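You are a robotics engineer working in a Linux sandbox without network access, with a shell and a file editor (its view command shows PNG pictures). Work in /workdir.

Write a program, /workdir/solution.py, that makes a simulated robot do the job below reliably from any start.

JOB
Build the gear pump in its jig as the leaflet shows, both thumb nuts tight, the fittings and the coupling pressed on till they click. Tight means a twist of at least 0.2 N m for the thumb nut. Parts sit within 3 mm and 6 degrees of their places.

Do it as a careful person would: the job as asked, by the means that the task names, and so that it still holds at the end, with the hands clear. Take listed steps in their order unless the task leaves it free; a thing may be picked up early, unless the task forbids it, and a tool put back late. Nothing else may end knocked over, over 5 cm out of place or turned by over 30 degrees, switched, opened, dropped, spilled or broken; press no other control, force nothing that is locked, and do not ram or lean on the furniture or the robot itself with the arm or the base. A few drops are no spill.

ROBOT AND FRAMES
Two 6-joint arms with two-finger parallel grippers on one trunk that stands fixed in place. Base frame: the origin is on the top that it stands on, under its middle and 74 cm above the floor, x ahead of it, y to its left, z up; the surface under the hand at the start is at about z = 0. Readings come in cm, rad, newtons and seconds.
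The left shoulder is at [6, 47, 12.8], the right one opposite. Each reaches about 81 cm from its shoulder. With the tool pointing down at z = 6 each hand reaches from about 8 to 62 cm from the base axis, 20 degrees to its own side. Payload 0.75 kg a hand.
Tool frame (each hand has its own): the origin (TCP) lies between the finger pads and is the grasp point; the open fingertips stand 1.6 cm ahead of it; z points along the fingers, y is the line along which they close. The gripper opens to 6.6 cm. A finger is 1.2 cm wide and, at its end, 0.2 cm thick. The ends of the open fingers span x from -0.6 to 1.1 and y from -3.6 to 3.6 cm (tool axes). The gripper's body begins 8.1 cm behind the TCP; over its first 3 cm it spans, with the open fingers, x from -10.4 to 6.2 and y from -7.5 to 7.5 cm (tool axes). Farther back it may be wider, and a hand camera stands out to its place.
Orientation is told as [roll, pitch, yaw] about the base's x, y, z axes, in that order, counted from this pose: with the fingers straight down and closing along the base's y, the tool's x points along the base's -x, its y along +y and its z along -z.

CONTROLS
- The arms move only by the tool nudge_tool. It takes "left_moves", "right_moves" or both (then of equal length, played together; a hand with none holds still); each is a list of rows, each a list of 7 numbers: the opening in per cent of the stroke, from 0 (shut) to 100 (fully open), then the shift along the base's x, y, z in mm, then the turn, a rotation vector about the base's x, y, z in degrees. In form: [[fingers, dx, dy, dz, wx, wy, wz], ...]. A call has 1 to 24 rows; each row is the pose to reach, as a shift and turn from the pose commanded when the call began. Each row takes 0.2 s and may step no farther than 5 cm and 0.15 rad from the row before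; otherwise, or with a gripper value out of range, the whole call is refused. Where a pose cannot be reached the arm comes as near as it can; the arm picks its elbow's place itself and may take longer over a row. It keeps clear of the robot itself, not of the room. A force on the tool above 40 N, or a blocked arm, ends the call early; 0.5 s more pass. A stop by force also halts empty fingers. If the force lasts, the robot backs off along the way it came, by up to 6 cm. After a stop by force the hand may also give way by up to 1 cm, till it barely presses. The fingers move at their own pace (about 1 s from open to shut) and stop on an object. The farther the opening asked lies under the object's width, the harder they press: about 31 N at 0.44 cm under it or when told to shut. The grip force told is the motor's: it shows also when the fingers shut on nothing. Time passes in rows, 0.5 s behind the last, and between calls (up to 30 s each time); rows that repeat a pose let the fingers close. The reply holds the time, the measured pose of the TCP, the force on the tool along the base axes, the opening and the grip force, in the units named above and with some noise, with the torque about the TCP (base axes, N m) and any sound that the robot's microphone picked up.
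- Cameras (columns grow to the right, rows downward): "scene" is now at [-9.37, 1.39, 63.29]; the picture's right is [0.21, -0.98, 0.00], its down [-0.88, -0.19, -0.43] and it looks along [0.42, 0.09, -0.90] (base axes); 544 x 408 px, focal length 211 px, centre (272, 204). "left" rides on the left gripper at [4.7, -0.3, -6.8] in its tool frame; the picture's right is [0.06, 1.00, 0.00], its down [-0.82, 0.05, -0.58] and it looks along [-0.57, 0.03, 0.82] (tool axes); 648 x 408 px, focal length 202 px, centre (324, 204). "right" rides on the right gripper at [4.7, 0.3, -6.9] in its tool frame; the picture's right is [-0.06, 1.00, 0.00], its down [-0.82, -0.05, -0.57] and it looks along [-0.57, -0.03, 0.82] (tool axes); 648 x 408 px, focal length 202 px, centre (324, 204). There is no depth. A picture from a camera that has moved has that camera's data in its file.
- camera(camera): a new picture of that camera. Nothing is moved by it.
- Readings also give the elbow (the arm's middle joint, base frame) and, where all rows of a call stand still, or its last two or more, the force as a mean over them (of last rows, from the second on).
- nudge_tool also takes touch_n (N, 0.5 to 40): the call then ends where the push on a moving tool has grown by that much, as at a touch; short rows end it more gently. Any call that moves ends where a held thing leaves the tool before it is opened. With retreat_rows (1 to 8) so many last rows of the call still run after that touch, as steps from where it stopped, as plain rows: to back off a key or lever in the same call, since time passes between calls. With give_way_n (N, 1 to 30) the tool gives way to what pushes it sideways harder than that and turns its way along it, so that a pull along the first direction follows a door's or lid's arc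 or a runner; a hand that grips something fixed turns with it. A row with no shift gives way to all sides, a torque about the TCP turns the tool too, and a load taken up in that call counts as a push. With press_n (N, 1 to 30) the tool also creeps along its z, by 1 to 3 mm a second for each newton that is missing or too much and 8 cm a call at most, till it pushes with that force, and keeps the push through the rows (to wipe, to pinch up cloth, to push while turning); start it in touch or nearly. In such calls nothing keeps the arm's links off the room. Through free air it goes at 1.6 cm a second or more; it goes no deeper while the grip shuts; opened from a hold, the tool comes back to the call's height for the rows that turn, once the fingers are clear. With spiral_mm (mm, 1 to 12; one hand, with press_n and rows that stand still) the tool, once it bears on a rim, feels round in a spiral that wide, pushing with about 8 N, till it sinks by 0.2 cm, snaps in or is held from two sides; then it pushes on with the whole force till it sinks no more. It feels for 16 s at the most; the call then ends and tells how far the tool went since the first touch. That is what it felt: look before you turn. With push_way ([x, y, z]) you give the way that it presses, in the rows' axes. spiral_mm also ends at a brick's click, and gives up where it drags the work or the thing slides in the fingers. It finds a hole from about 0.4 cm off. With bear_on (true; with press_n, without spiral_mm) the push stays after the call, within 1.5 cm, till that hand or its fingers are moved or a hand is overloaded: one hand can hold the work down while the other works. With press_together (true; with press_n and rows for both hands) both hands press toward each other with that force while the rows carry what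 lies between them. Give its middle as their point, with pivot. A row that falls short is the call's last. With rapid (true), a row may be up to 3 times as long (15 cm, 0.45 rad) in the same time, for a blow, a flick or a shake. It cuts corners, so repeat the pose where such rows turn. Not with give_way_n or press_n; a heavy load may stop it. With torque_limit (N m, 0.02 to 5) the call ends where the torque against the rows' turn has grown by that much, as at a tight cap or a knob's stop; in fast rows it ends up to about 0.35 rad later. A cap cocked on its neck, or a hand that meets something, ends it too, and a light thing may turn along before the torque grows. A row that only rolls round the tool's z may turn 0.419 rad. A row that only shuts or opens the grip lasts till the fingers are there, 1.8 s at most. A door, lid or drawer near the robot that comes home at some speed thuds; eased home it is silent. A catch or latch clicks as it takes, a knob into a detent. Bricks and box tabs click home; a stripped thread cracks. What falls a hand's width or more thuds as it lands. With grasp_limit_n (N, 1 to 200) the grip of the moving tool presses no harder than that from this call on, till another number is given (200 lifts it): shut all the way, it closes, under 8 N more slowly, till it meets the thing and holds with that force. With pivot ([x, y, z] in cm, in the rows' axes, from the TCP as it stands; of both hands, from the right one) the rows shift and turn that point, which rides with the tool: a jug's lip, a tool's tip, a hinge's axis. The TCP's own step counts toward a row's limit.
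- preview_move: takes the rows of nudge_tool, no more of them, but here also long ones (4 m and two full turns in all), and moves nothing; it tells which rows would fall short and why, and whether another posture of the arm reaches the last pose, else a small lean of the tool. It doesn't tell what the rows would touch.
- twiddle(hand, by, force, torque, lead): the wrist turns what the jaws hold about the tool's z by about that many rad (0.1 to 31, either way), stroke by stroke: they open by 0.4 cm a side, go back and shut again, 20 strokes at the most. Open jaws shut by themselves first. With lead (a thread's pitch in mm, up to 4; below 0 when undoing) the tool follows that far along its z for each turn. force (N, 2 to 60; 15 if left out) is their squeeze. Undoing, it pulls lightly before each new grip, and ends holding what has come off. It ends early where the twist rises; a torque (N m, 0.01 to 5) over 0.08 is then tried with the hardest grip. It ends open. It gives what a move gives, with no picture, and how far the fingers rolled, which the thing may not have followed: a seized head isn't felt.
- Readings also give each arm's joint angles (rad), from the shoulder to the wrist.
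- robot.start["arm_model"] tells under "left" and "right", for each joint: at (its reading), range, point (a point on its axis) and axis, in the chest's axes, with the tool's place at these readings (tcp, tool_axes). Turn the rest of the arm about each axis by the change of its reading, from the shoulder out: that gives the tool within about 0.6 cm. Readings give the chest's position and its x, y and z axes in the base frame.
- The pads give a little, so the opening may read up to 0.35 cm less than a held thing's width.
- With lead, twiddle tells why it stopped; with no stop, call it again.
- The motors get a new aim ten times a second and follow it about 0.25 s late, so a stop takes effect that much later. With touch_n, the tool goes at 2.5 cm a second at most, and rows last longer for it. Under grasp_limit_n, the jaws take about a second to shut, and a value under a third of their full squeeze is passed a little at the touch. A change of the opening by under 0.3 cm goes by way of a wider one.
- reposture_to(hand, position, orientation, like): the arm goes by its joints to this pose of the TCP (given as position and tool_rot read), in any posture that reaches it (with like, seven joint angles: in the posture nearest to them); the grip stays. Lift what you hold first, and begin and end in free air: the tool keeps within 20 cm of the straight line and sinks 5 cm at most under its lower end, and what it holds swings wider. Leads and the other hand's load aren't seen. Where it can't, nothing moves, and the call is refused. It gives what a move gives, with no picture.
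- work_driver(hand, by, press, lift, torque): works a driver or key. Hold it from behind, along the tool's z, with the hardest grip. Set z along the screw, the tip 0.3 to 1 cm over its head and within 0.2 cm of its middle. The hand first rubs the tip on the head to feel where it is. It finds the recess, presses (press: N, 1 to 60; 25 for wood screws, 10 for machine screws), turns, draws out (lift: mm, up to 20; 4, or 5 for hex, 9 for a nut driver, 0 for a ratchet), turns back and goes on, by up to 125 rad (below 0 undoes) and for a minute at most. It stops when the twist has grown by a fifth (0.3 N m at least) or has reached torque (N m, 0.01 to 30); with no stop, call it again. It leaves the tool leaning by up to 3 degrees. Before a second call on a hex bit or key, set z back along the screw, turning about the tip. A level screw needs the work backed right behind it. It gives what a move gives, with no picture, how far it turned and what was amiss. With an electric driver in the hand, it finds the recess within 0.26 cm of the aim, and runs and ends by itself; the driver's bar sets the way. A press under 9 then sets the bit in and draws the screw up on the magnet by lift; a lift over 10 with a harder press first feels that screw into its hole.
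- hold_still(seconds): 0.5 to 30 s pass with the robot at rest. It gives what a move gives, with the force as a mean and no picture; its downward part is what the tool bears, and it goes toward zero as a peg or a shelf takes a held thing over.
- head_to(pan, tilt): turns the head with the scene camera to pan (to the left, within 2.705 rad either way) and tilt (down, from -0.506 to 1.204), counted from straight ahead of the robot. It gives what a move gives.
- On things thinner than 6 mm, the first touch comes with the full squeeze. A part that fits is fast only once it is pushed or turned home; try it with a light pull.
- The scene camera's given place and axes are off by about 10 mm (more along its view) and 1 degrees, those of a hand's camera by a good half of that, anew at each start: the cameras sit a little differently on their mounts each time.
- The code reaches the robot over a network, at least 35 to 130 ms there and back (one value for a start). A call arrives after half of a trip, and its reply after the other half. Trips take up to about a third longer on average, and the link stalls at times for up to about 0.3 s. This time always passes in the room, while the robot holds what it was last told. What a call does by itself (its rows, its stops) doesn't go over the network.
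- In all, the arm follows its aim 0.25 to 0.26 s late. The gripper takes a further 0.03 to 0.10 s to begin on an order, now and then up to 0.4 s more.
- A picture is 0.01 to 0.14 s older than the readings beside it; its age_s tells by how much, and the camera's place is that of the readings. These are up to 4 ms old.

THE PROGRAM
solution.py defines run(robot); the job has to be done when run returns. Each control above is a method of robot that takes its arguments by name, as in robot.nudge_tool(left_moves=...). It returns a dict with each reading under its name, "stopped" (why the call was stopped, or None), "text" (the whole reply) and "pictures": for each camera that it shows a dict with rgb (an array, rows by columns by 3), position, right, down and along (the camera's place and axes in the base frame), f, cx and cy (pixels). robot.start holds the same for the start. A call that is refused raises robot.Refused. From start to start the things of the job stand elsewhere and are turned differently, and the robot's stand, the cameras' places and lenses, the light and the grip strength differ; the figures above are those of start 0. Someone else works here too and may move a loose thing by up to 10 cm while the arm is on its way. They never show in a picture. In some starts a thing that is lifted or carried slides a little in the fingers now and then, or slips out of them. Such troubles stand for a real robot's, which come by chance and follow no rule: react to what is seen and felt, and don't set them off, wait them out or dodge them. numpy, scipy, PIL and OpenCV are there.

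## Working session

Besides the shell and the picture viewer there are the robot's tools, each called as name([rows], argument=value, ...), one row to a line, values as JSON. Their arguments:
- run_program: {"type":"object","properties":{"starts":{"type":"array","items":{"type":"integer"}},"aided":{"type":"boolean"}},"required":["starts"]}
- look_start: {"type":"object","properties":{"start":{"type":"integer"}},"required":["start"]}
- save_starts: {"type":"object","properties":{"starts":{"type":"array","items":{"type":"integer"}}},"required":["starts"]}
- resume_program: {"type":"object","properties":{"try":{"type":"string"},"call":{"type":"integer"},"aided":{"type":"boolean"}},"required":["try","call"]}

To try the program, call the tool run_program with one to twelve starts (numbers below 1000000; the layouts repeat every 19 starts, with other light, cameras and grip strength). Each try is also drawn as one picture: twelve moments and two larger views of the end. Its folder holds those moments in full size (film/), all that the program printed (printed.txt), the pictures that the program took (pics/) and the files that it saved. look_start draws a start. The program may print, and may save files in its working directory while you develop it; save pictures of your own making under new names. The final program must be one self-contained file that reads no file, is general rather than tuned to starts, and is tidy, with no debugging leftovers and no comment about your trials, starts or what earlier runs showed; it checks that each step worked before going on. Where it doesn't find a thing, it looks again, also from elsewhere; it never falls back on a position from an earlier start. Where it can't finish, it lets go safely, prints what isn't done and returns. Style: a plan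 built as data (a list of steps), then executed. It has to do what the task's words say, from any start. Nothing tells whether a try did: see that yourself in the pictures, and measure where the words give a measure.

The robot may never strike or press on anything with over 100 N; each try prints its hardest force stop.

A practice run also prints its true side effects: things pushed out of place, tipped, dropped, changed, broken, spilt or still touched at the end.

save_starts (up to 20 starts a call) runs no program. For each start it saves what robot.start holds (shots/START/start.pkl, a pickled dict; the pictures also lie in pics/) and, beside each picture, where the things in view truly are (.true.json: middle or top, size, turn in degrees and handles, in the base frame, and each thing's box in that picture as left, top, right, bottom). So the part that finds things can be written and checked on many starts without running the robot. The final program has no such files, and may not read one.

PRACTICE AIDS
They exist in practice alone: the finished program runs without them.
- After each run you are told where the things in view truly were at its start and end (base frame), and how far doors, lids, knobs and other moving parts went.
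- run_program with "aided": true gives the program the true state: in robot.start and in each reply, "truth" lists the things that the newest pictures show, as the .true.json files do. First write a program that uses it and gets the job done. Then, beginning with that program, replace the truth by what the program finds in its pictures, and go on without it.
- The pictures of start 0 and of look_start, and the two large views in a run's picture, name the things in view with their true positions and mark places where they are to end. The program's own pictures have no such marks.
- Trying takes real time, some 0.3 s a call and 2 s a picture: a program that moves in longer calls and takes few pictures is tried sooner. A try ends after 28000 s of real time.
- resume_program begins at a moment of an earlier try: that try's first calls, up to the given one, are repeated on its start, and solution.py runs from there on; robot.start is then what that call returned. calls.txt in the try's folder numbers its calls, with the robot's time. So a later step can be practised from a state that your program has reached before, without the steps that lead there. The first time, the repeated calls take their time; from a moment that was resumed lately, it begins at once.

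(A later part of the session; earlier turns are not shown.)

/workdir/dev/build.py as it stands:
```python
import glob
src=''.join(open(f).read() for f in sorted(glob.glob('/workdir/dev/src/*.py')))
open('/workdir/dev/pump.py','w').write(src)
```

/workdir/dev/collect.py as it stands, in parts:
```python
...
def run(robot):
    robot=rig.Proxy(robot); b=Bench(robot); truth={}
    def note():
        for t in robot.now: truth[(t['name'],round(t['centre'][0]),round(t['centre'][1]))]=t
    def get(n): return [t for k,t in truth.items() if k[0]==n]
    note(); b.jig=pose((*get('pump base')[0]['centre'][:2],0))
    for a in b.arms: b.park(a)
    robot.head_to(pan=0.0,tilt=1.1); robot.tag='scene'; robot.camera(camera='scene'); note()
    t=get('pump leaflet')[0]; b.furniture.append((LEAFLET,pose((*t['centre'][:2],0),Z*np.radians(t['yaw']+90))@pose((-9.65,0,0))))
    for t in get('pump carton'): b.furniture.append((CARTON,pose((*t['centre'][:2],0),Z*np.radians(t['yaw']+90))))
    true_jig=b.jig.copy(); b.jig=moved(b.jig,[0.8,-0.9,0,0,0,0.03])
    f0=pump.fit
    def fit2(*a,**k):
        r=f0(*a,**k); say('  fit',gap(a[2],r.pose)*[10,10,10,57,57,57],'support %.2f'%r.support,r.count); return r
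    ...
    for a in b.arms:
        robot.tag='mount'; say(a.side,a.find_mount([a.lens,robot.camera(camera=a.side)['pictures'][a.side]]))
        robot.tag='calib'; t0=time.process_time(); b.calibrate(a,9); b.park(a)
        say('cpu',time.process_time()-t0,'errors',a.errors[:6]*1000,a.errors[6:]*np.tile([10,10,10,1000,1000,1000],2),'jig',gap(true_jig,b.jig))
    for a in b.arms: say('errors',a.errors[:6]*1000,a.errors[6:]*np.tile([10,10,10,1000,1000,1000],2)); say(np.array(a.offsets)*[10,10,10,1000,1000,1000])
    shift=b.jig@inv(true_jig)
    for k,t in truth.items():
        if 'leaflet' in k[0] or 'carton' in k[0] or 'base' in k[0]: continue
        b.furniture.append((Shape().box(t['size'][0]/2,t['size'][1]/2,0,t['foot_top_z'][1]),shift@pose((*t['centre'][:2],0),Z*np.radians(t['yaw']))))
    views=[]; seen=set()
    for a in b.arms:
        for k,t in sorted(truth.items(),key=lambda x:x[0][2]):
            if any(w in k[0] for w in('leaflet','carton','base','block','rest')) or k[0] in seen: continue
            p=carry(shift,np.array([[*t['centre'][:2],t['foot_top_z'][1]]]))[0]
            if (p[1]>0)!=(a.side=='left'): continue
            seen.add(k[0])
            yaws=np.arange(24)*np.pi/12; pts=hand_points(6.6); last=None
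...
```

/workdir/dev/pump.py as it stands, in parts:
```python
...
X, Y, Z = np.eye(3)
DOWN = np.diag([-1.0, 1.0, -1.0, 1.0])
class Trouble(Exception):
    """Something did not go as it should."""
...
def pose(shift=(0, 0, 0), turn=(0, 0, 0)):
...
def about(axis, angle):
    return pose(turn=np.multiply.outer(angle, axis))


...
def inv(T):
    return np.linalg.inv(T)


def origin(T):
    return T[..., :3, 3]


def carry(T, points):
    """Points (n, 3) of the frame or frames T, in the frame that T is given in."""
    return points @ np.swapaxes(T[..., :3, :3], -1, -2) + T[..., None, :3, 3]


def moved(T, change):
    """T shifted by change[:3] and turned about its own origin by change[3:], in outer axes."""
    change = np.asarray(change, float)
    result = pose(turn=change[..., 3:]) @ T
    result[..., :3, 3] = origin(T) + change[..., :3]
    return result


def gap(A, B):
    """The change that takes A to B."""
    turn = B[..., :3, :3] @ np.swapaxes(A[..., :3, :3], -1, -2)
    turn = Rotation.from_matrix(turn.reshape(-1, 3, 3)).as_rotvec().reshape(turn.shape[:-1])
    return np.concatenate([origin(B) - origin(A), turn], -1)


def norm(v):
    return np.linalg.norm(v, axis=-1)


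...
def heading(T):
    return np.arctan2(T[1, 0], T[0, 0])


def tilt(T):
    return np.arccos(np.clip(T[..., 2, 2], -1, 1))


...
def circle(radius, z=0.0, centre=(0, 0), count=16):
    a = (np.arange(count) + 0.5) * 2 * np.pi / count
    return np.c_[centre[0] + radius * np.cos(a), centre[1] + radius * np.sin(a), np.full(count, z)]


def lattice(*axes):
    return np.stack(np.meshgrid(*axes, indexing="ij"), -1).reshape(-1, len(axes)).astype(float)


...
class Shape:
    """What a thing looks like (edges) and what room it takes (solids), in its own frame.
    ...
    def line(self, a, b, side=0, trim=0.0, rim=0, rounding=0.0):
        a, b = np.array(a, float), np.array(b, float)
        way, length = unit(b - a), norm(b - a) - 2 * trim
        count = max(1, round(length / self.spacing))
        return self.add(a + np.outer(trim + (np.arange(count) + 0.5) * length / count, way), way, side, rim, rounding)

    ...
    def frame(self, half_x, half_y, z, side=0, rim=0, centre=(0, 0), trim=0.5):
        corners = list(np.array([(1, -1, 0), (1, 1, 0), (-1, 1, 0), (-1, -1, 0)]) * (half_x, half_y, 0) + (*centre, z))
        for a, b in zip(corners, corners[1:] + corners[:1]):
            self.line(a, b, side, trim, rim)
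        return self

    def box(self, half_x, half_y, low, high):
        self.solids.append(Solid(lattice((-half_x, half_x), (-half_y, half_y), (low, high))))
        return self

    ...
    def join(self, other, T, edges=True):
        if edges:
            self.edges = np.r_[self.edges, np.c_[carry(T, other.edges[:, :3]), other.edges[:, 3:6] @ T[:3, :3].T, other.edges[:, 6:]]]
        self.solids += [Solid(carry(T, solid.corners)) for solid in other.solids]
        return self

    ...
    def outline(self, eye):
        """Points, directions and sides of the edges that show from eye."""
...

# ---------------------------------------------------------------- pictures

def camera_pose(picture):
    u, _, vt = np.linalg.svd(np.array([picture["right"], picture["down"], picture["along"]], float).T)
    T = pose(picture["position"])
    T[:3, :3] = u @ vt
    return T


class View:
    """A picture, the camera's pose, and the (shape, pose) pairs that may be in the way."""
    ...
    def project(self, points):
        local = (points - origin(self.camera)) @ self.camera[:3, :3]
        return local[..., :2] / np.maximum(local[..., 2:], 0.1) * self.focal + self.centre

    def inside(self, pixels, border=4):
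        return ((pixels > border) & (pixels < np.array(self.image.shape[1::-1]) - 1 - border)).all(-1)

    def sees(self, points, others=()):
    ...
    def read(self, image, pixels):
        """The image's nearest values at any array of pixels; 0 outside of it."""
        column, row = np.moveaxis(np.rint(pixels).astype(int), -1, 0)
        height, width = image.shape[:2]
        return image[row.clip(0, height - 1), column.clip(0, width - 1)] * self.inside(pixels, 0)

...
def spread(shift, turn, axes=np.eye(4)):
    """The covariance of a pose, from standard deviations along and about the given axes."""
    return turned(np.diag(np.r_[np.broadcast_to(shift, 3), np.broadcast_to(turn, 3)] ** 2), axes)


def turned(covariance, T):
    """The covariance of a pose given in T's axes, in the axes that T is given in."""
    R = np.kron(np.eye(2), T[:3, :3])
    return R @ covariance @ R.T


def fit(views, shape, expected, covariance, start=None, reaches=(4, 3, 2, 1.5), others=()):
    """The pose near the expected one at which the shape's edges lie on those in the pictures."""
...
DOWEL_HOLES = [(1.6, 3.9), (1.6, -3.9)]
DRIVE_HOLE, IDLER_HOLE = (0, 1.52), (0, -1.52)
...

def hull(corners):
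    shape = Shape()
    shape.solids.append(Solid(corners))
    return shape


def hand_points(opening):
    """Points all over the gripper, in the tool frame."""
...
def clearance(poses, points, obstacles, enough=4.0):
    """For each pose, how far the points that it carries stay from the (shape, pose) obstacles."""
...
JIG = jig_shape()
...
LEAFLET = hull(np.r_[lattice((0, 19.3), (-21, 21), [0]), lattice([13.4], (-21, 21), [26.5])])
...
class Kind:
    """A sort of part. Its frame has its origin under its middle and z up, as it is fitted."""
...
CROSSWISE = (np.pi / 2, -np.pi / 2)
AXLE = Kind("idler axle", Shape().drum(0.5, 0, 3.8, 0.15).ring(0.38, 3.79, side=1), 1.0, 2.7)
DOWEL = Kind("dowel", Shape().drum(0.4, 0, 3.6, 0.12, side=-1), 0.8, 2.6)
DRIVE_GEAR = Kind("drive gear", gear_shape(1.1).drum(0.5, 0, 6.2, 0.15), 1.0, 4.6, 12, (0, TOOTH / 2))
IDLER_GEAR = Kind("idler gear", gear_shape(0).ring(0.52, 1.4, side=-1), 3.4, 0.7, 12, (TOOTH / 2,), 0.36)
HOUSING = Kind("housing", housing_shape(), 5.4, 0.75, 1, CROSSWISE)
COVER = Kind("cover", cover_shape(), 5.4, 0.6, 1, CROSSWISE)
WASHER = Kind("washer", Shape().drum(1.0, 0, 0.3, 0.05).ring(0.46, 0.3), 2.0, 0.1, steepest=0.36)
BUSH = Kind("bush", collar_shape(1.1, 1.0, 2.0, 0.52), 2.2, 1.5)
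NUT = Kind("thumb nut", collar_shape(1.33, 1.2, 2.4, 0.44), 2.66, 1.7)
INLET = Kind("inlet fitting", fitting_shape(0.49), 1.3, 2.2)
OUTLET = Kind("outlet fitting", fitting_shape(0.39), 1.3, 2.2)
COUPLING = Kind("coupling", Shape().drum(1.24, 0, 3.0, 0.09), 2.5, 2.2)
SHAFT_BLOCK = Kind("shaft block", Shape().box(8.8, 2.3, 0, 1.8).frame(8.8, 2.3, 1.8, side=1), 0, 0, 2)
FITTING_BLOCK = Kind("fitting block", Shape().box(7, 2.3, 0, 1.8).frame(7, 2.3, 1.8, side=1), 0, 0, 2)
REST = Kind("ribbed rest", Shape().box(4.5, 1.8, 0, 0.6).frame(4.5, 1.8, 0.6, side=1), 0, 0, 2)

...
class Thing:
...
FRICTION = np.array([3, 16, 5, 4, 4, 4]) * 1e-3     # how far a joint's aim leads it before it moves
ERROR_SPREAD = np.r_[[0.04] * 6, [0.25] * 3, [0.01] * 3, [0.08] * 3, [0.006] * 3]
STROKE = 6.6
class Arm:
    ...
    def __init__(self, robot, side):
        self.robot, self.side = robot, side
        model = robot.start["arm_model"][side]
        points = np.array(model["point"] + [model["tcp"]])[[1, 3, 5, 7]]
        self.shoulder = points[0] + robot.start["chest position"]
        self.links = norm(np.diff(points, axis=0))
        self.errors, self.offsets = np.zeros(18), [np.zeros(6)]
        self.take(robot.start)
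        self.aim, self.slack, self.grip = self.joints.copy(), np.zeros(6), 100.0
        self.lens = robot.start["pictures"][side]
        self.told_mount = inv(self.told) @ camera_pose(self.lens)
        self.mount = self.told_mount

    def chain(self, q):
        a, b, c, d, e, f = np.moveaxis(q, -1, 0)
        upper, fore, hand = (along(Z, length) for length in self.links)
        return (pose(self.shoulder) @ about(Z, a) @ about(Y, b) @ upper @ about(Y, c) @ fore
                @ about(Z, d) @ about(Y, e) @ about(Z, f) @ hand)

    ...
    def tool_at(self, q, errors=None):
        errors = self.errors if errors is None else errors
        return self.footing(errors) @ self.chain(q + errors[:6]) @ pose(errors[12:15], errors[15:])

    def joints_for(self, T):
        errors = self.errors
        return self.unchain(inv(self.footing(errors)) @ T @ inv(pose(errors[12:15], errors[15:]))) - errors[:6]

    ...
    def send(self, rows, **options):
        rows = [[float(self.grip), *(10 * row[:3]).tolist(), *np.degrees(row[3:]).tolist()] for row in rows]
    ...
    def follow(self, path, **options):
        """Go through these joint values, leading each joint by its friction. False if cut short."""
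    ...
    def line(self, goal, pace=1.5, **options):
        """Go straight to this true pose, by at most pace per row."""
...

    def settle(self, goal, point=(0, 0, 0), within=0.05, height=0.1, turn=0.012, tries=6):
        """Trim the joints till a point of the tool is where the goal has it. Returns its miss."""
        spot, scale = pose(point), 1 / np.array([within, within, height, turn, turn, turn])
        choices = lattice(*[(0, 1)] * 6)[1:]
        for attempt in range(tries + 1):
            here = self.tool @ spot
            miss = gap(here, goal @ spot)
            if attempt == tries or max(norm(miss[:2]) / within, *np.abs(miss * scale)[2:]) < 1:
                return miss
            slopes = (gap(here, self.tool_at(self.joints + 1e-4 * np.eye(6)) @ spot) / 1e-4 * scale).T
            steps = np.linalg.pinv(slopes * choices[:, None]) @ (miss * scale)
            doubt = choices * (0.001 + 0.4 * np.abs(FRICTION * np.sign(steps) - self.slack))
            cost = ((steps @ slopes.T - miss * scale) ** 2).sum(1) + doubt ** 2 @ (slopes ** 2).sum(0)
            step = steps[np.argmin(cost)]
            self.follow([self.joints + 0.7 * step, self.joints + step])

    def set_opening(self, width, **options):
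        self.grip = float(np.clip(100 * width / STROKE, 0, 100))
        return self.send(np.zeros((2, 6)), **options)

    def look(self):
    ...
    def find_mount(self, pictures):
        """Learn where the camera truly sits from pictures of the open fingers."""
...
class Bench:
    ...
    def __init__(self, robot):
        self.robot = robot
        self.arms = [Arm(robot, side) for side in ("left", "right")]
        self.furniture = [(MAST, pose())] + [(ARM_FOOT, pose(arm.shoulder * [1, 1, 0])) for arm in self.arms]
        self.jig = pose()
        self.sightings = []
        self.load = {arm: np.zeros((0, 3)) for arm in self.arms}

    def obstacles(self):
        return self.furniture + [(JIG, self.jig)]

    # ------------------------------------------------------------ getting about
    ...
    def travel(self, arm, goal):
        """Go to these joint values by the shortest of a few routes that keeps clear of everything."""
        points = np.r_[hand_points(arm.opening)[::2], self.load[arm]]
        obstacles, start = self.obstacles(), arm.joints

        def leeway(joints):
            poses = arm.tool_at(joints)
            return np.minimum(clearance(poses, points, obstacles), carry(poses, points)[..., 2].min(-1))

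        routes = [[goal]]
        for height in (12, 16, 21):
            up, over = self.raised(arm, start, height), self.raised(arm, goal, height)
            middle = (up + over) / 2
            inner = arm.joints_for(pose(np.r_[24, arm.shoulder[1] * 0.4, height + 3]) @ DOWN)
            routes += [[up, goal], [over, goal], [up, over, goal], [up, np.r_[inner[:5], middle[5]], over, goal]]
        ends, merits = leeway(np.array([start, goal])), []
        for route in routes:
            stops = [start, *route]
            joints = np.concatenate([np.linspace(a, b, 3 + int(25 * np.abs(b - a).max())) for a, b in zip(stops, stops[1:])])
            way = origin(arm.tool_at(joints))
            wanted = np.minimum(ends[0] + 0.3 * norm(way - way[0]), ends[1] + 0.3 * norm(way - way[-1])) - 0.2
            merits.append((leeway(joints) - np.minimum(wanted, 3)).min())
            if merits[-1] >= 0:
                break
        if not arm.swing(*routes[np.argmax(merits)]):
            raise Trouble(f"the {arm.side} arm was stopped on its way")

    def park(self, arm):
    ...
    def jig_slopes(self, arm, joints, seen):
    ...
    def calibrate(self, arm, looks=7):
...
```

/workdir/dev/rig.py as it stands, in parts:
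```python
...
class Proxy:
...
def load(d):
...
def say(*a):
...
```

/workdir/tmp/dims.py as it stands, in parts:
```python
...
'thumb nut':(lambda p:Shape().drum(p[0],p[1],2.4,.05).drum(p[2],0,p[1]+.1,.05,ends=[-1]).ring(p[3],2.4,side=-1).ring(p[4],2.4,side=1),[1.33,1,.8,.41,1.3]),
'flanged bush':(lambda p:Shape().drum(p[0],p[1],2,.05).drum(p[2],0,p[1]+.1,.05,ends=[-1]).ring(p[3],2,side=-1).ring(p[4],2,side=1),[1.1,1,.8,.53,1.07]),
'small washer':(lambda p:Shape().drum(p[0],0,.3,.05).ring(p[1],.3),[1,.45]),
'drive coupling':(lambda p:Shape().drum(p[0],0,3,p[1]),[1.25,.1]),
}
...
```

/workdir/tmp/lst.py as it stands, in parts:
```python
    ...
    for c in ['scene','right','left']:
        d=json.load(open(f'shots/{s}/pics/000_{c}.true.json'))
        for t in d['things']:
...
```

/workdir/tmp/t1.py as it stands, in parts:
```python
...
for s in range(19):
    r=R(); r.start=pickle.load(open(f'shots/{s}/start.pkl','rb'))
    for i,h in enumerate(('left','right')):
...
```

View /workdir/tmp/a.png

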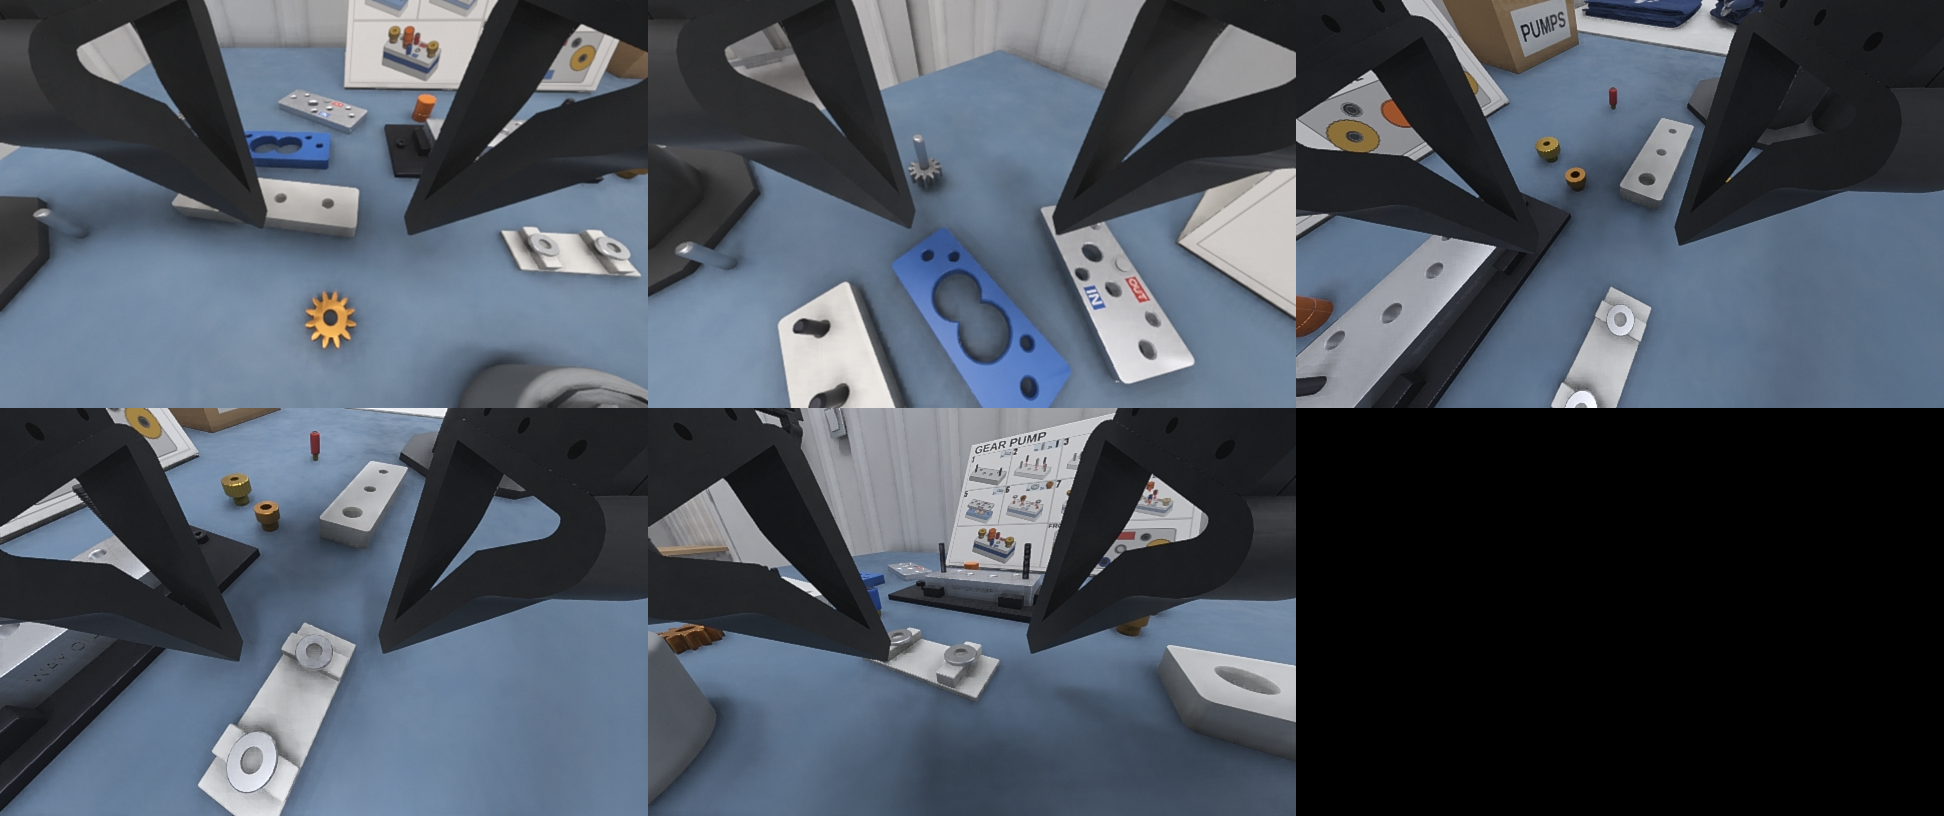

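```bash
cd /workdir && python - <<'E'
s=open('dev/src/c_parts.py').read()
s=s.replace('''REST = Kind("ribbed rest", Shape().box(4.5, 1.8, 0, 0.6).frame(4.5, 1.8, 0.6, side=1), 0, 0, 2)''','''REST = Kind("ribbed rest", rest_shape(), 0, 0, 2)''')
s=s.replace('''def hull(''','''def rest_shape():
    shape, rib = Shape().box(4.5, 1.8, 0, 0.4).frame(4.5, 1.8, 0.4, side=1), Shape().box(0.6, 1.8, 0, 1.2)
    return shape.join(rib, pose(2.6 * X)).join(rib, pose(-2.6 * X))


def hull(''')
open('dev/src/c_parts.py','w').write(s)

s=open('dev/src/d_arm.py').read()
a=s.index('    def settle('); b=s.index('    def set_opening')
s=s[:a]+'''    def settle(self, goal, point, within=0.05, tries=3):
        """Trim the joints till a point of the tool is over where the goal has it. Returns its miss."""
        spot, scale = pose(point), 1 / np.array([within, within, 0.3, 0.015, 0.015, 0.012])
        choices = lattice(*[(0, 1)] * 6)[1:]
        for attempt in range(tries + 1):
            here = self.tool @ spot
            miss = gap(here, goal @ spot)
            if attempt == tries or max(norm(miss[:2]) / within, *np.abs(miss * scale)[3:]) < 1:
                return miss
            wanted = miss * scale * [1, 1, 0, 1, 1, 1]
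            slopes = (gap(here, self.tool_at(self.joints + 1e-4 * np.eye(6)) @ spot) / 1e-4 * scale).T
            steps = np.linalg.pinv(slopes * choices[:, None]) @ wanted
            doubt = choices * (0.001 + 0.4 * np.abs(FRICTION * np.sign(steps) - self.slack))
            cost = ((steps @ slopes.T - wanted) ** 2).sum(1) + doubt ** 2 @ (slopes ** 2).sum(0)
            step = steps[np.argmin(cost)]
            self.follow([self.joints + 0.7 * step, self.joints + step])

    def shove(self, *changes, **options):
        """Move the aim by these changes of the joints, whether or not the arm can follow."""
        poses = self.chain(self.aim + np.r_[np.zeros((1, 6)), changes])
        self.aim = self.aim + changes[-1]
        return self.send(gap(poses[0], poses[1:]), **options)

    def bend(self, force, point):
        """How far the aim must lead the joints for a point of the tool to press down with that force."""
        heights = origin(self.tool_at(self.joints + 1e-4 * np.eye(7, 6)) @ pose(point))[:, 2]
        return -force * (heights[:6] - heights[6]) / 1e-2 / STIFFNESS

'''+s[b:]
s=s.replace("ERROR_SPREAD =","STIFFNESS = np.array([290, 290, 400, 40, 40, 40])    # N m per rad\nERROR_SPREAD =")
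open('dev/src/d_arm.py','w').write(s)

s=open('dev/src/e_bench.py').read()
s=s.replace('''        self.load = {arm: np.zeros((0, 3)) for arm in self.arms}

    def obstacles(self):
        return self.furniture + [(JIG, self.jig)]
''','''        self.things = []

    def standing(self, but=None):
        return [(thing.kind.shape, thing.pose) for thing in self.things if thing is not but and not thing.holder]

    def carried(self, arm):
        return [(thing.kind.shape, thing.pose) for thing in self.things if thing.holder is arm]

    def obstacles(self, but=None):
        return self.furniture + [(JIG, self.jig)] + self.standing(but)
''')
s=s.replace("points = np.r_[hand_points(arm.opening)[::2], self.load[arm]]","points = np.concatenate([hand_points(arm.opening)[::2]] + [carry(T, shape.corners) for shape, T in self.carried(arm)])")
open('dev/src/e_bench.py','w').write(s)
E
cat > dev/src/g_handling.py <<'E'


# ---------------------------------------------------------------- picking and placing

PINCH = np.array([0.3, 0, 1.55])    # where the fingers hold a thing, in the tool frame
JITTER = spread(0.04, 0.002)        # what one move adds to the doubt of a pose


@dataclass
class Hold:
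    """A way to take a thing from where it is to where it is to be."""
    arm: Arm
    take: np.ndarray    # the tool's pose at either end
    put: np.ndarray
    cost: float


class Handler(Bench):

    def gape(self, kind):
        return min(kind.width + 1.8, STROKE)

    def strain(self, arm, poses, kind, obstacles):
        """How awkward each of these poses of the tool is; infinite where it cannot be had."""
        joints = arm.joints_for(poses)
        room = np.minimum(arm.room(joints), arm.room(arm.joints_for(pose(3.5 * Z) @ poses)) + 0.05)
        good = (room > 0.04) & (poses[..., 2, 2] < -0.5)
        points = np.r_[hand_points(self.gape(kind)), hand_points(kind.width)[-150::2]]
        clear = clearance(poses[good], points, obstacles, 1.5)
        heights = carry(poses[good], points[points[:, 2] < 0])[..., 2].min(-1)
        costs = np.full(good.shape, np.inf)
        costs[good] = (4 * np.maximum(1.2 - np.minimum(clear, heights), 0) ** 2 + 40 * np.maximum(0.2 - np.minimum(clear, heights), 0)
                       + 6 * np.maximum(0.3 - room[good], 0) + joints[good][:, 3] ** 2 + 0.05 * np.abs(joints[good][:, 5]))
        return costs

    def holds(self, thing, start, goal, arms, upright=False):
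        """The best way for each of these arms to take the thing from start to goal."""
        kind, obstacles, found = thing.kind, self.obstacles(thing), []
        leans = np.radians([0] if upright else np.arange(-30, 31, 7.5))
        leans = leans[np.abs(leans) <= kind.steepest]
        bearings, leans = lattice(kind.bearings, leans).T
        grasps = pose(kind.grip * Z) @ about(Z, bearings) @ about(Y, leans) @ DOWN @ pose(-PINCH)
        ends = [T @ kind.spins @ grasps[:, None] for T in (start, goal)]
        for arm in arms:
            strains = [self.strain(arm, poses, kind, obstacles) for poses in ends]
            costs = strains[0].min(1) + strains[1].min(1) + 2 * np.abs(leans) + 6 * leans ** 2
            best = np.argmin(costs)
            found.append(Hold(arm, *(poses[best, np.argmin(strain[best])] for poses, strain in zip(ends, strains)), costs[best]))
        return found

    def nearest(self, arm, T, *shifts):
        """Joints for T with the first of these shifts that the arm can reach."""
        joints = arm.joints_for(pose(shifts) @ T)
        return joints[np.argmax(arm.room(joints) > 0)]

    def measure(self, view, thing):
        """Refine a standing thing's pose by this view; False if it is not there."""
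        found = fit([view], thing.kind.shape, thing.pose, thing.doubt + JITTER, others=self.obstacles(thing))
        if found.support > 0.4:
            thing.pose, thing.doubt = found.pose, found.covariance
        return found.support > 0.4

    def measure_held(self, view, thing):
        """Refine a held thing's pose by this view; False if it is not there."""
        tool = thing.holder.tool
        doubt = turned(thing.doubt + spread((0.04, 0.01, 0.04), (0.003, 0.01, 0.005)), tool)
        found = fit([view], thing.kind.shape, tool @ thing.pose, doubt)
        if found.support > 0.4:
            thing.pose, thing.doubt = inv(tool) @ found.pose, turned(found.covariance, inv(tool))
        return found.support > 0.4

    def pick(self, thing, goal, upright=False):
        """Take the thing so that it can be brought to goal. Returns the tool's pose for that."""
        kind = thing.kind
        hold = min(self.holds(thing, thing.pose, goal, self.arms, upright), key=lambda hold: hold.cost)
        if hold.cost > 30:
            raise Trouble(f"no hand can bring the {kind.name} to its place")
        arm, over = hold.arm, kind.height - kind.grip + 1.2
        for other in self.arms:
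            if other is not arm:
                self.park(other)
        arm.grip = 100 * self.gape(kind) / STROKE
        aside = (origin(thing.pose) - origin(hold.take @ arm.mount)) * [1, 1, 0]
        self.travel(arm, self.nearest(arm, hold.take, *[share * aside + (over + up) * Z for up in (4, 2) for share in (0.8, 0.4, 0)], over * Z))
        if not self.measure(arm.look(), thing):
            raise Trouble(f"the {kind.name} is not where it was")
        hold = self.holds(thing, thing.pose, goal, [arm], upright)[0]
        grasp = inv(thing.pose) @ hold.take
        self.travel(arm, self.nearest(arm, hold.take, (over + 1.5) * Z, (over + 0.5) * Z))
        arm.line(pose(over * Z) @ hold.take)
        before = thing.pose
        if not self.measure(arm.look(), thing):
            raise Trouble(f"the {kind.name} is not where it was")
        take = pose(origin(thing.pose) - origin(before)) @ hold.take if kind.round else thing.pose @ grasp
        arm.line(pose(0.6 * Z) @ take, 0.8)
        arm.line(take, 0.8)
        arm.set_opening(0)
        if abs(arm.opening - kind.width + 0.1) > 0.4:
            arm.set_opening(self.gape(kind))
            arm.line(pose(over * Z) @ take)
            raise Trouble(f"the fingers missed the {kind.name}")
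        held = inv(arm.tool) @ thing.pose
        held[1, 3] -= carry(held, kind.grip * Z[None])[0, 1]
        doubt = turned(thing.doubt, inv(arm.tool)) + spread((0.04, 0.03, 0.04), (0.01, 0.015, 0.02))
        thing.holder, thing.pose, thing.doubt = arm, held, doubt
        arm.line(pose(origin(arm.tool) - origin(take) + 2.5 * Z) @ take, 0.8)
        return hold.put

    def jig_sighting(self, view, arm):
        """Where the jig lies as the arm now reckons."""
        shape = Shape()
        shape.join(JIG, pose())
        for thing in self.things:
            if thing.fitted:
                shape.join(thing.kind.shape, inv(self.jig) @ thing.pose, edges=thing.kind in (HOUSING, COVER))
        held = [(shape, arm.tool @ T) for shape, T in self.carried(arm)]
        loose = [(thing.kind.shape, thing.pose) for thing in self.things if not thing.fitted and not thing.holder]
        found = fit([view], shape, self.jig, spread(0.1, 0.005), others=held + loose)
        return found.pose if found.support > 0.4 else self.jig

    def aim_at(self, thing, goal, put):
        """The tool's pose near put that has the held thing at goal."""
        kind = thing.kind
        if kind.round:
            now = put @ thing.pose
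            cross = np.cross(now[:3, 2], goal[:3, 2])
            now = moved(now, np.r_[origin(goal) - origin(now), cross])
            return now @ inv(thing.pose)
        poses = goal @ kind.spins @ inv(thing.pose)
        return poses[np.argmin(norm(gap(put, poses)[:, 3:]))]

    def insert(self, thing, seat, entry, put):
        """Lower the held thing onto its seat (in the jig's frame); it first meets something entry higher."""
        arm, kind = thing.holder, thing.kind
        goal = self.jig @ seat
        self.travel(arm, self.nearest(arm, self.aim_at(thing, goal, put), (entry + 2.5) * Z, (entry + 1.6) * Z))
        for rise in (1.2, 0.45, None):
            if rise is not None:
                arm.line(pose((entry + rise) * Z) @ self.aim_at(thing, goal, put), 0.8)
                view = arm.look()
                if not self.measure_held(view, thing):
                    raise Trouble(f"the {kind.name} has left the fingers")
                goal = self.jig_sighting(view, arm) @ seat
        target = self.aim_at(thing, goal, put)
        arm.settle(pose(entry * Z) @ target, origin(thing.pose))
        for rise in (entry - 0.45, 0.0):
            arm.line(pose(max(rise, 0) * Z) @ target, 0.35)
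            short = gap(target, arm.tool)[2] - max(rise, 0)
            if short > 0.25 or rise <= 0:
                break
        return gap(target, arm.tool)[2]

    def let_go(self, thing):
        arm = thing.holder
        thing.holder, thing.pose, thing.doubt = None, arm.tool @ thing.pose, spread(0.1, 0.02)
        arm.set_opening(min(thing.kind.width + 1.0, STROKE))
        arm.line(pose((thing.kind.height - thing.kind.grip + 1.5) * Z) @ arm.tool, 1.0)
E
python dev/build.py
cat > dev/harness.py <<'E'
"""Development harness: logging, checkpoints, overlays."""
import sys,os,pickle,time; sys.path.insert(0,'/workdir/dev')
import pump, rig
from pump import *
from rig import say
MM=np.array([10,10,10,57.3,57.3,57.3])
def f(v): return '['+' '.join('%.1f'%x for x in np.ravel(v))+']'
KINDS={'idler axle':AXLE,'dowel':DOWEL,'drive gear':DRIVE_GEAR,'idler gear':IDLER_GEAR,'gear housing':HOUSING,'pump cover':COVER,'small washer':WASHER,'flanged bush':BUSH,'thumb nut':NUT,'inlet fitting':INLET,'outlet fitting':OUTLET,'drive coupling':COUPLING,'shaft block':SHAFT_BLOCK,'fitting block':FITTING_BLOCK,'ribbed rest':REST}
NAME={id(k.shape):k.name for k in KINDS.values()}
class S: robot=None; nfit=0; draw=True
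def overlay(v,shape,T,label,others=(),T0=None):
    pts=shape.outline(origin(inv(T)@v.camera))[0]; w=carry(T,pts); px=v.project(w); ok=v.sees(w,others)
    ins=v.inside(px)
    if not ins.any(): return
    lo,hi=px[ins].min(0),px[ins].max(0); u=np.round((lo+hi)/2); r=int(max(hi-lo)*.6)+10
    im=cv2.resize(cv2.getRectSubPix(v.rgb[:,:,::-1].copy(),(2*r,2*r),tuple(u+.5)),(380,380),interpolation=cv2.INTER_CUBIC)
    for q,o in zip(px,ok): cv2.circle(im,tuple(np.round(((q-u-.5+r)*190/r-.5)).astype(int).tolist()),1 if o else 0,(0,255,0) if o else (0,0,255),-1)
    im=im[::-1,::-1].copy(); cv2.putText(im,label,(4,16),0,0.55,(0,255,255),1); os.makedirs('fits',exist_ok=True); cv2.imwrite('fits/%03d.jpg'%S.nfit,im,[1,92])
def wrap(cls,name,after):
    g=getattr(cls,name)
    def w(*a,**k):
        r=g(*a,**k); after(r,*a,**k); return r
    setattr(cls,name,w)
def install(robot):
    S.robot=robot
    def onfit(r,views,shape,expected,cov,start=None,reaches=None,others=()):
        S.nfit+=1; n=NAME.get(id(shape),'jig' if shape.solids else 'fingers')
        say(f'  #{S.nfit} c{robot.n} fit {n} {f(gap(expected,r.pose)*MM)} sup {r.support:.2f} n{r.count}')
        if S.draw: overlay(views[-1],shape,r.pose,f'{S.nfit} {n} {r.support:.2f}',others)
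    wrap(pump,'fit',onfit)
    wrap(Arm,'settle',lambda r,a,*x,**k: say(f'  c{robot.n} settle {f(r*MM)}'))
    wrap(Arm,'line',lambda r,a,goal,*x,**k: say(f'  c{robot.n} line {f(gap(goal@pose(PINCH),a.tool@pose(PINCH))*MM)} z {origin(a.tool@pose(PINCH))[2]:.2f} F {f(a.reply[a.side+"_wrist_force"])} w {a.opening}'+('' if r else ' CUT '+str(a.reply['stopped']))))
    wrap(Arm,'set_opening',lambda r,a,w,**k: say(f'  c{robot.n} open {w:.1f} -> {a.opening} {r[a.side+"_finger_force"]}N'))
    def ontake(r,a,reply):
        extra={k:v for k,v in reply.items() if not k.startswith(('left_','right_','chest','head','right joints','left joints')) and k not in('t','text','pictures','truth','arm_model','stops so far') and v}
        if extra: say(f'  c{robot.n} !',str(extra)[:400])
    wrap(Arm,'take',ontake)
    def onholds(r,b,thing,*a,**k): say('  holds',thing.kind.name,f(origin(thing.pose)),[(h.arm.side,round(float(h.cost),1),round(float(180-57.3*tilt(h.take))),round(float(57.3*heading(h.take))),round(float(57.3*heading(h.put)))) for h in r])
    wrap(Handler,'holds',onholds)
class Saver(pickle.Pickler):
    def persistent_id(s,o):
        if o is S.robot: return 'robot'
        if isinstance(o,Kind): return 'k:'+o.name
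class Loader(pickle.Unpickler):
    def persistent_load(s,i): return S.robot if i=='robot' else next(k for k in KINDS.values() if 'k:'+k.name==i)
def save(b,tag):
    os.makedirs('ck',exist_ok=True); Saver(open(f'ck/{S.robot.n}.pk','wb')).dump((b,tag)); say(f'== c{S.robot.n} {tag} cpu {time.process_time():.0f}')
def restore(path): return Loader(open(path,'rb')).load()
def truth_pose(t,kind):
    yaw=np.radians(t['yaw']+(90 if kind in(HOUSING,COVER) else 0))
    return pose((*t['centre'][:2],t['foot_top_z'][0]),Z*yaw)
def aided_setup(robot,b):
    truth={}
    def note():
        for t in robot.now:
            if not any(k[0]==t['name'] and norm(np.array(k[1:])-t['centre'][:2])<1.5 for k in truth): truth[(t['name'],*t['centre'][:2])]=t
    def get(n): return [t for k,t in truth.items() if k[0]==n]
    note(); b.jig=true_jig=pose((*get('pump base')[0]['centre'][:2],0))
    for a in b.arms: b.park(a)
    robot.head_to(pan=0.0,tilt=1.1); robot.tag='scene'; robot.camera(camera='scene'); note(); robot.tag=''
    b.furniture.append((LEAFLET,pose(origin(true_jig)+(15.5,-4,0))))
    wrap(Arm,'look',lambda *a: note())
    for a in b.arms:
        a.find_mount([a.lens]); b.calibrate(a); b.park(a)
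    shift=b.jig@inv(true_jig); b.shift=shift
    for k,t in truth.items():
        if k[0] in KINDS: b.things.append(Thing(KINDS[k[0]],shift@truth_pose(t,KINDS[k[0]]),spread((.2,.2,.08),(.004,.004,.05))))
    say(sorted(t.kind.name for t in b.things))
def tell(b,kind):
    back=inv(b.shift)@b.jig
    for t in S.robot.now:
        if KINDS.get(t['name']) is kind: say('  TRUTH',t['name'],f(carry(inv(back),np.array([t['centre']]))),'z',t['foot_top_z'],'yaw',t['yaw'],'tilt',t['tilt'])
E
cat > solution.py <<'E'
import sys; sys.path.insert(0,'/workdir/dev')
from harness import *
def run(robot):
    robot=rig.Proxy(robot); install(robot); b=Handler(robot); aided_setup(robot,b)
    steps=[(AXLE,(*IDLER_HOLE,1.9),1.1),(DOWEL,(*DOWEL_HOLES[0],1.9),1.1),(DOWEL,(*DOWEL_HOLES[1],1.9),1.1),(DRIVE_GEAR,(*DRIVE_HOLE,1.9),1.1)]
    for kind,p,entry in steps:
        save(b,kind.name)
        thing=next(t for t in b.things if t.kind is kind and not t.fitted); seat=pose(p)
        try:
            put=b.pick(thing,b.jig@seat); arm=thing.holder; say('short',b.insert(thing,seat,entry,put)); b.let_go(thing); thing.fitted=True
            b.measure(arm.look(),thing); say('  seat',f(gap(b.jig@seat,thing.pose)*MM)); tell(b,kind)
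        except Trouble as e: say('TROUBLE',e); break
    save(b,'end'); print('ok')
E
```

```text
(no output)
```

run_program(starts=[16], aided=true)

```text
start 16: the program ran to its end; ended at 95 s after 43 calls; force stops 0; side effects: none; picture: runs/013_start16/film.png
truly, at the start (base frame, cm): idler axle middle [12.6, 35.6, 1.9], turned 56.0 degrees; drive gear middle [30.6, 32.3, 3.1], turned -155.0 degrees; idler gear middle [6.8, 11.8, 0.7], turned -101.0 degrees; gear housing middle [25.4, 19.3, 0.8], turned -91.0 degrees; pump cover middle [35.4, 14.3, 0.6], turned -121.0 degrees; flanged bush middle [23.1, -20.8, 1.0], turned -24.0 degrees; small washer middle [13.0, -5.5, 1.4], turned -91.0 degrees; small washer middle [13.0, -10.7, 1.4], turned -91.0 degrees; inlet fitting middle [17.0, 1.8, 1.6], turned 84.0 degrees; outlet fitting middle [26.9, -37.4, 1.6], turned 104.0 degrees; thumb nut middle [28.7, -23.3, 1.2], turned -146.0 degrees; thumb nut middle [9.0, -26.1, 1.2], turned 140.0 degrees; drive coupling middle [34.4, -0.7, 1.5], turned 37.0 degrees; pump base middle [26.5, -6.0, 3.8], turned -90.0 degrees; pump leaflet middle [52.9, -10.4, 13.3], turned -91.0 degrees; shaft block middle [16.7, 18.4, 0.9], turned -96.0 degrees
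truly, at the end (base frame, cm): dowel middle [17.4, 24.9, 2.3], turned -96.0 degrees; dowel middle [17.0, 21.0, 2.3], turned -96.0 degrees; idler axle middle [12.6, 35.6, 1.9], turned 56.0 degrees; drive gear middle [30.6, 32.3, 3.1], turned -155.0 degrees; idler gear middle [6.8, 11.8, 0.7], turned -101.0 degrees; gear housing middle [25.4, 19.3, 0.8], turned -91.0 degrees; pump cover middle [35.4, 14.3, 0.6], turned -121.0 degrees; flanged bush middle [23.1, -20.8, 1.0], turned -24.0 degrees; small washer middle [13.0, -5.5, 1.4], turned -91.0 degrees; small washer middle [13.0, -10.7, 1.4], turned -91.0 degrees; inlet fitting middle [17.0, 1.8, 1.6], turned 84.0 degrees; outlet fitting middle [26.9, -37.4, 1.6], turned 104.0 degrees; thumb nut middle [28.7, -23.3, 1.2], turned -146.0 degrees; thumb nut middle [9.0, -26.1, 1.2], turned 140.0 degrees; drive coupling middle [34.4, -0.7, 1.5], turned 37.0 degrees; shaft block middle [16.7, 18.4, 0.9], turned -96.0 degrees
ok
```

```bash
cd /workdir && sed -n '/^\[/,$p' runs/013_start16/dbg.txt
```

```text
['bush', 'coupling', 'cover', 'dowel', 'dowel', 'drive gear', 'fitting block', 'housing', 'idler axle', 'idler gear', 'inlet fitting', 'outlet fitting', 'ribbed rest', 'shaft block', 'thumb nut', 'thumb nut', 'washer', 'washer']
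== c38 idler axle cpu 12
  holds idler axle [12.5 35.9 0.0] [('left', 2.7, 15, 116, -45), ('right', inf, 30, -124, 105)]
  #17 c40 fit idler axle [1.1 -2.2 -0.1 0.1 0.1 0.0] sup 0.72 n78
  holds idler axle [12.6 35.6 -0.0] [('left', 1.7, 15, 116, -45)]
  c42 line [-0.2 0.1 0.6 -0.1 -0.1 -0.1] z 5.05 F [-0.8 -1.7 6.2] w 2.78
  #18 c43 fit idler axle [1.2 0.2 -0.1 0.0 0.0 0.0] sup 0.40 n78
TROUBLE the idler axle is not where it was
== c43 end cpu 13
```

```bash
cd /workdir && cat > dev/sheet.py <<'E'
import sys,cv2,numpy as np,glob,os
ims=[]; d=None
for a in sys.argv[1:]:
    if '_' in a: d='/workdir/runs/'+a; continue
    lo,hi=(a.split('-')*2)[:2]
    for k in range(int(lo),int(hi)+1):
        p=f'{d}/fits/{k:03d}.jpg'
        if os.path.exists(p): ims.append(cv2.imread(p))
n=min(5,len(ims))
while len(ims)%n: ims.append(ims[0]*0)
cv2.imwrite('/workdir/tmp/a.png',np.vstack([np.hstack(ims[i:i+n]) for i in range(0,len(ims),n)]))
E
python dev/sheet.py 013_start16 17-18
```

```text
(no output)
```

View /workdir/tmp/a.png

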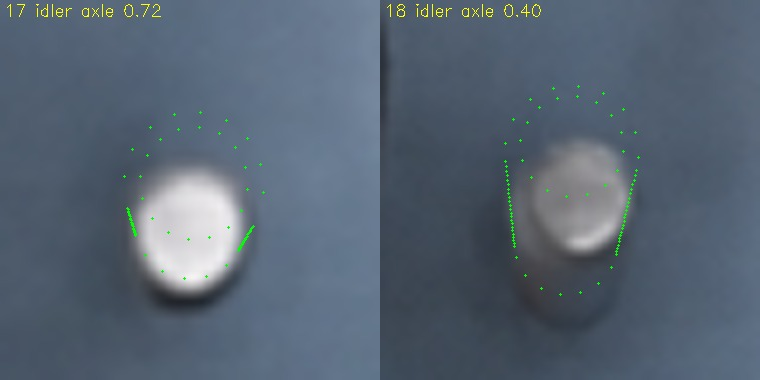

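```bash
cd /workdir && sed -n '1,/^\[/p' runs/013_start16/dbg.txt; cat runs/009_start16/dbg.txt | head -30; python - <<'E'
import sys; sys.path.insert(0,'/workdir/dev')
from harness import *
b,_=restore('runs/013_start16/ck/38.pk'); print(gap(pose(),b.shift)*MM, origin(b.jig))
for a in b.arms:
    print(f(a.errors[:6]*1000),f(a.errors[6:]*np.tile([10,10,10,1000,1000,1000],2)))
    for p in [(26,-6,5),(12.6,35.6,3),(45,30,3),(5,12,3),(30,-40,3)]:
        T=pose(p)@DOWN; q=a.joints_for(T)
        if a.room(q)>0:
            sl=b.jig_slopes(a,q,inv(T)@pose(p))[1]; sl[:,18:]=0; print(p,f(np.sqrt(np.diag(sl@b.doubt(a)@sl.T))*MM))
E
```

```text
  #1 c4 fit fingers [-4.3 -4.4 -3.6 0.4 0.2 -0.3] sup 0.99 n106
  #2 c7 fit jig [-5.8 -4.8 -0.4 -2.1 2.4 3.3] sup 1.00 n359
  #3 c10 fit jig [3.6 1.9 -8.7 0.7 -0.4 -0.7] sup 0.88 n334
  #4 c12 fit jig [0.2 -1.3 3.2 -0.0 0.4 0.1] sup 1.00 n301
  #5 c14 fit jig [-0.2 0.2 -0.3 -0.7 -0.5 -0.2] sup 0.87 n314
  #6 c16 fit jig [0.1 1.3 -1.8 0.3 -0.2 -0.1] sup 0.99 n366
  #7 c18 fit jig [-0.2 0.4 -0.0 0.2 0.2 0.1] sup 0.99 n368
  #8 c20 fit jig [-0.8 0.5 1.1 0.1 0.3 -0.0] sup 0.99 n396
  #9 c21 fit fingers [2.5 5.6 1.5 -0.4 -0.0 0.1] sup 0.98 n106
  #10 c24 fit jig [7.0 -12.0 -2.7 -2.3 -1.6 2.1] sup 1.00 n294
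  #11 c27 fit jig [-3.6 2.7 3.8 0.5 -0.3 0.3] sup 1.00 n361
  #12 c29 fit jig [1.8 0.3 1.4 0.1 -0.3 0.1] sup 0.98 n316
  #13 c31 fit jig [-0.5 2.5 1.0 0.4 -0.9 0.1] sup 1.00 n351
  #14 c33 fit jig [0.2 -0.2 0.0 -0.2 -0.6 -0.0] sup 1.00 n418
  #15 c35 fit jig [-0.4 -0.4 0.1 0.2 0.2 0.1] sup 1.00 n385
  #16 c37 fit jig [0.1 -1.0 -0.7 -0.1 0.0 -0.0] sup 1.00 n369
['bush', 'coupling', 'cover', 'dowel', 'dowel', 'drive gear', 'fitting block', 'housing', 'idler axle', 'idler gear', 'inlet fitting', 'outlet fitting', 'ribbed rest', 'shaft block', 'thumb nut', 'thumb nut', 'washer', 'washer']
  fit [-4.35 -4.35 -3.54  0.49  0.28 -0.2 ] support 1.00 212
left True
  fit [-14.79   3.37  -0.26  -2.18   2.57   1.53] support 1.00 345
  fit [ 4.34  2.2  -8.8   0.72 -0.98 -0.75] support 0.86 335
  fit [-1.72  0.9  -1.93 -0.71 -0.13 -0.17] support 0.85 315
  fit [-0.08  0.24  2.38  0.06  0.63  0.21] support 1.00 296
  fit [-0.16  1.25 -2.31  0.29  0.07 -0.09] support 1.00 346
  fit [-0.24  0.95  0.1   0.22  0.06  0.05] support 0.99 352
  fit [-0.58  0.28  1.36  0.11  0.21 -0.04] support 0.99 333
  fit [-0.92 -0.81 -1.21 -0.36 -0.13  0.31] support 0.95 272
  fit [ 0.49  1.01  0.89  0.09 -0.27 -0.09] support 0.94 311
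cpu 4.512912275000001 errors [ 3.55  0.36 -0.6  29.25 11.37 52.56] [-0.   -0.    0.78  4.64 -4.78  0.22  0.1   0.61 -1.44  5.45 -1.66  1.18] jig [0.59 0.46 0.   0.   0.   0.01]
  fit [ 2.45  5.64  1.73 -0.44  0.01  0.09] support 0.98 212
right True
  fit [  6.63 -12.61  -2.57  -2.21  -1.57   2.18] support 1.00 278
  fit [-3.21  1.94  3.98  0.41 -0.26  0.27] support 1.00 347
  fit [ 2.31  0.6   0.92  0.16 -0.17  0.03] support 0.98 300
  fit [ 0.16  1.61  0.41  0.2  -0.72 -0.03] support 1.00 338
  fit [ 0.46  0.03  0.47 -0.19 -0.44 -0.03] support 1.00 404
  fit [-0.63 -0.58 -0.61  0.14  0.13  0.02] support 1.00 338
  fit [ 0.04 -0.65 -0.81 -0.12 -0.03 -0.02] support 1.00 353
  fit [ 0.53  0.27  0.32  0.02 -0.01  0.05] support 1.00 311
  fit [ 0.13 -0.23 -0.06 -0.06 -0.23 -0.01] support 1.00 297
cpu 6.2187472569999995 errors [  3.42   5.49 -11.35  16.94 -15.9   50.85] [ 0.01 -0.47  1.09  2.77  1.84  0.21  0.6  -0.38 -0.97 -4.75 -0.03  1.14] jig [0.28 0.38 0.   0.   0.   0.01]
errors [-1.98  0.25 -0.54 29.25 11.37 52.6 ] [-0.01  0.47  0.77  4.66 -4.77 -0.12  0.1   0.61 -1.45  5.45 -1.65  1.18]
[[ 0.    0.    0.    0.    0.    0.  ]
 [ 0.11 -1.17 -0.26  0.1   1.03  0.46]
 [ 0.21  0.5  -0.15  0.36  1.77  0.03]
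 [ 0.43  0.27  0.29  0.41  0.6   1.13]
 [-0.59 -0.35 -0.74 -0.47  0.81  0.03]
[2.28 1.58 0.   0.   0.   0.47] [26.78 -5.63  0.  ]
[-2.5 2.3 0.7 29.1 9.2 50.7] [-0.0 0.7 1.1 2.6 -6.3 -0.2 -0.0 0.6 -1.0 3.7 -3.2 1.1]
(26, -6, 5) [2.0 2.0 0.5 0.1 0.1 0.2]
(12.6, 35.6, 3) [2.3 1.9 0.7 0.1 0.1 0.2]
(45, 30, 3) [2.2 2.4 0.9 0.1 0.2 0.2]
(5, 12, 3) [1.9 1.9 0.5 0.1 0.2 0.2]
[3.5 6.9 -11.1 17.0 -17.0 50.6] [0.0 -0.7 1.3 3.3 1.3 0.2 0.6 -0.5 -1.1 -3.9 -0.4 1.1]
(26, -6, 5) [1.9 2.0 0.4 0.1 0.1 0.2]
(30, -40, 3) [2.4 2.0 0.5 0.1 0.1 0.2]
```

```bash
cd /workdir && cat > tmp/col.py <<'E'
import sys,json; sys.path.insert(0,'/workdir/dev')
from pump import *
D={}; mats=[]
for s in range(19):
    st=__import__('pickle').load(open(f'shots/{s}/start.pkl','rb'))
    for c in ('scene','left','right'):
        p=st['pictures'][c]; v=View(p,camera_pose(p)); g=lattice(np.arange(5,45,.7),np.arange(-35,35,.7),[0]); u=v.project(g); u=u[v.inside(u)].astype(int)
        L=np.log(v.rgb.astype(float)+8); col=L[u[:,1],u[:,0]]
        col=col[(col[:,2]-col[:,0]>0.12)&(col[:,2]-col[:,0]<.7)&(col[:,1]>3.9)]; m=np.median(col,0); mats.append(m)
        if c!='right': print(s,c,np.round(np.exp(m)-8).astype(int),end='; ' if c=='scene' else '\n')
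        for t in json.load(open(f'shots/{s}/pics/000_{c}.true.json'))['things']:
            l,tp,r,b=t['box']; w,h=r-l,b-tp
            if min(w,h)<5 or c!='scene' and min(w,h)<9: continue
            x=L[int(tp+h*.3):int(b-h*.3)+1,int(l+w*.3):int(r-w*.3)+1].reshape(-1,3)-m
            D.setdefault(t['name'],[]).append(x[np.random.permutation(len(x))[:40]])
        D.setdefault('mat',[]).append((col-m)[::60])
ims=[]
for k,x in D.items():
    x=np.concatenate(x); im=np.full((300,600,3),255,np.uint8)
    a=x[:,0]-x[:,2]; b=x[:,1]-(x[:,0]+x[:,2])/2; l=x.max(1)
    for ox in (0,300):
        for t in np.arange(-1,2.1,.5): cv2.line(im,(ox+int(100+t*90),0),(ox+int(100+t*90),300),(200,200,200) if t else (0,0,0))
    for t in np.arange(-1,1.1,.5): cv2.line(im,(0,int(150-t*140)),(300,int(150-t*140)),(200,200,200) if t else (0,0,0))
    for t in np.arange(-1.5,1.6,.5): cv2.line(im,(300,int(150-t*90)),(600,int(150-t*90)),(200,200,200) if t else (0,0,0))
    for i in range(len(x)):
        c=tuple(np.clip(np.exp(x[i]+np.log([95,115,140]))-8,0,200)[::-1].tolist())
        cv2.circle(im,(int(100+a[i]*90),int(150-b[i]*140)),1,c,-1); cv2.circle(im,(int(400+a[i]*90),int(150-l[i]*90)),1,c,-1)
    cv2.putText(im,k,(5,15),0,.6,(0,0,255),2); im[:,-2:]=0; im[-2:]=0
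    if not any(w in k for w in('leaflet','carton','fitting block','rest')): ims.append(im)
while len(ims)%3: ims.append(ims[0]*0)
cv2.imwrite('tmp/a.png',np.vstack([np.hstack(ims[i:i+3]) for i in range(0,len(ims),3)]))
E
python tmp/col.py
```

```text
0 scene [ 99 110 119]; Traceback (most recent call last):
  File "/workdir/tmp/col.py", line 12, in <module>
    l,tp,r,b=t['box']; w,h=r-l,b-tp
             ~^^^^^^^
KeyError: 'box'
```

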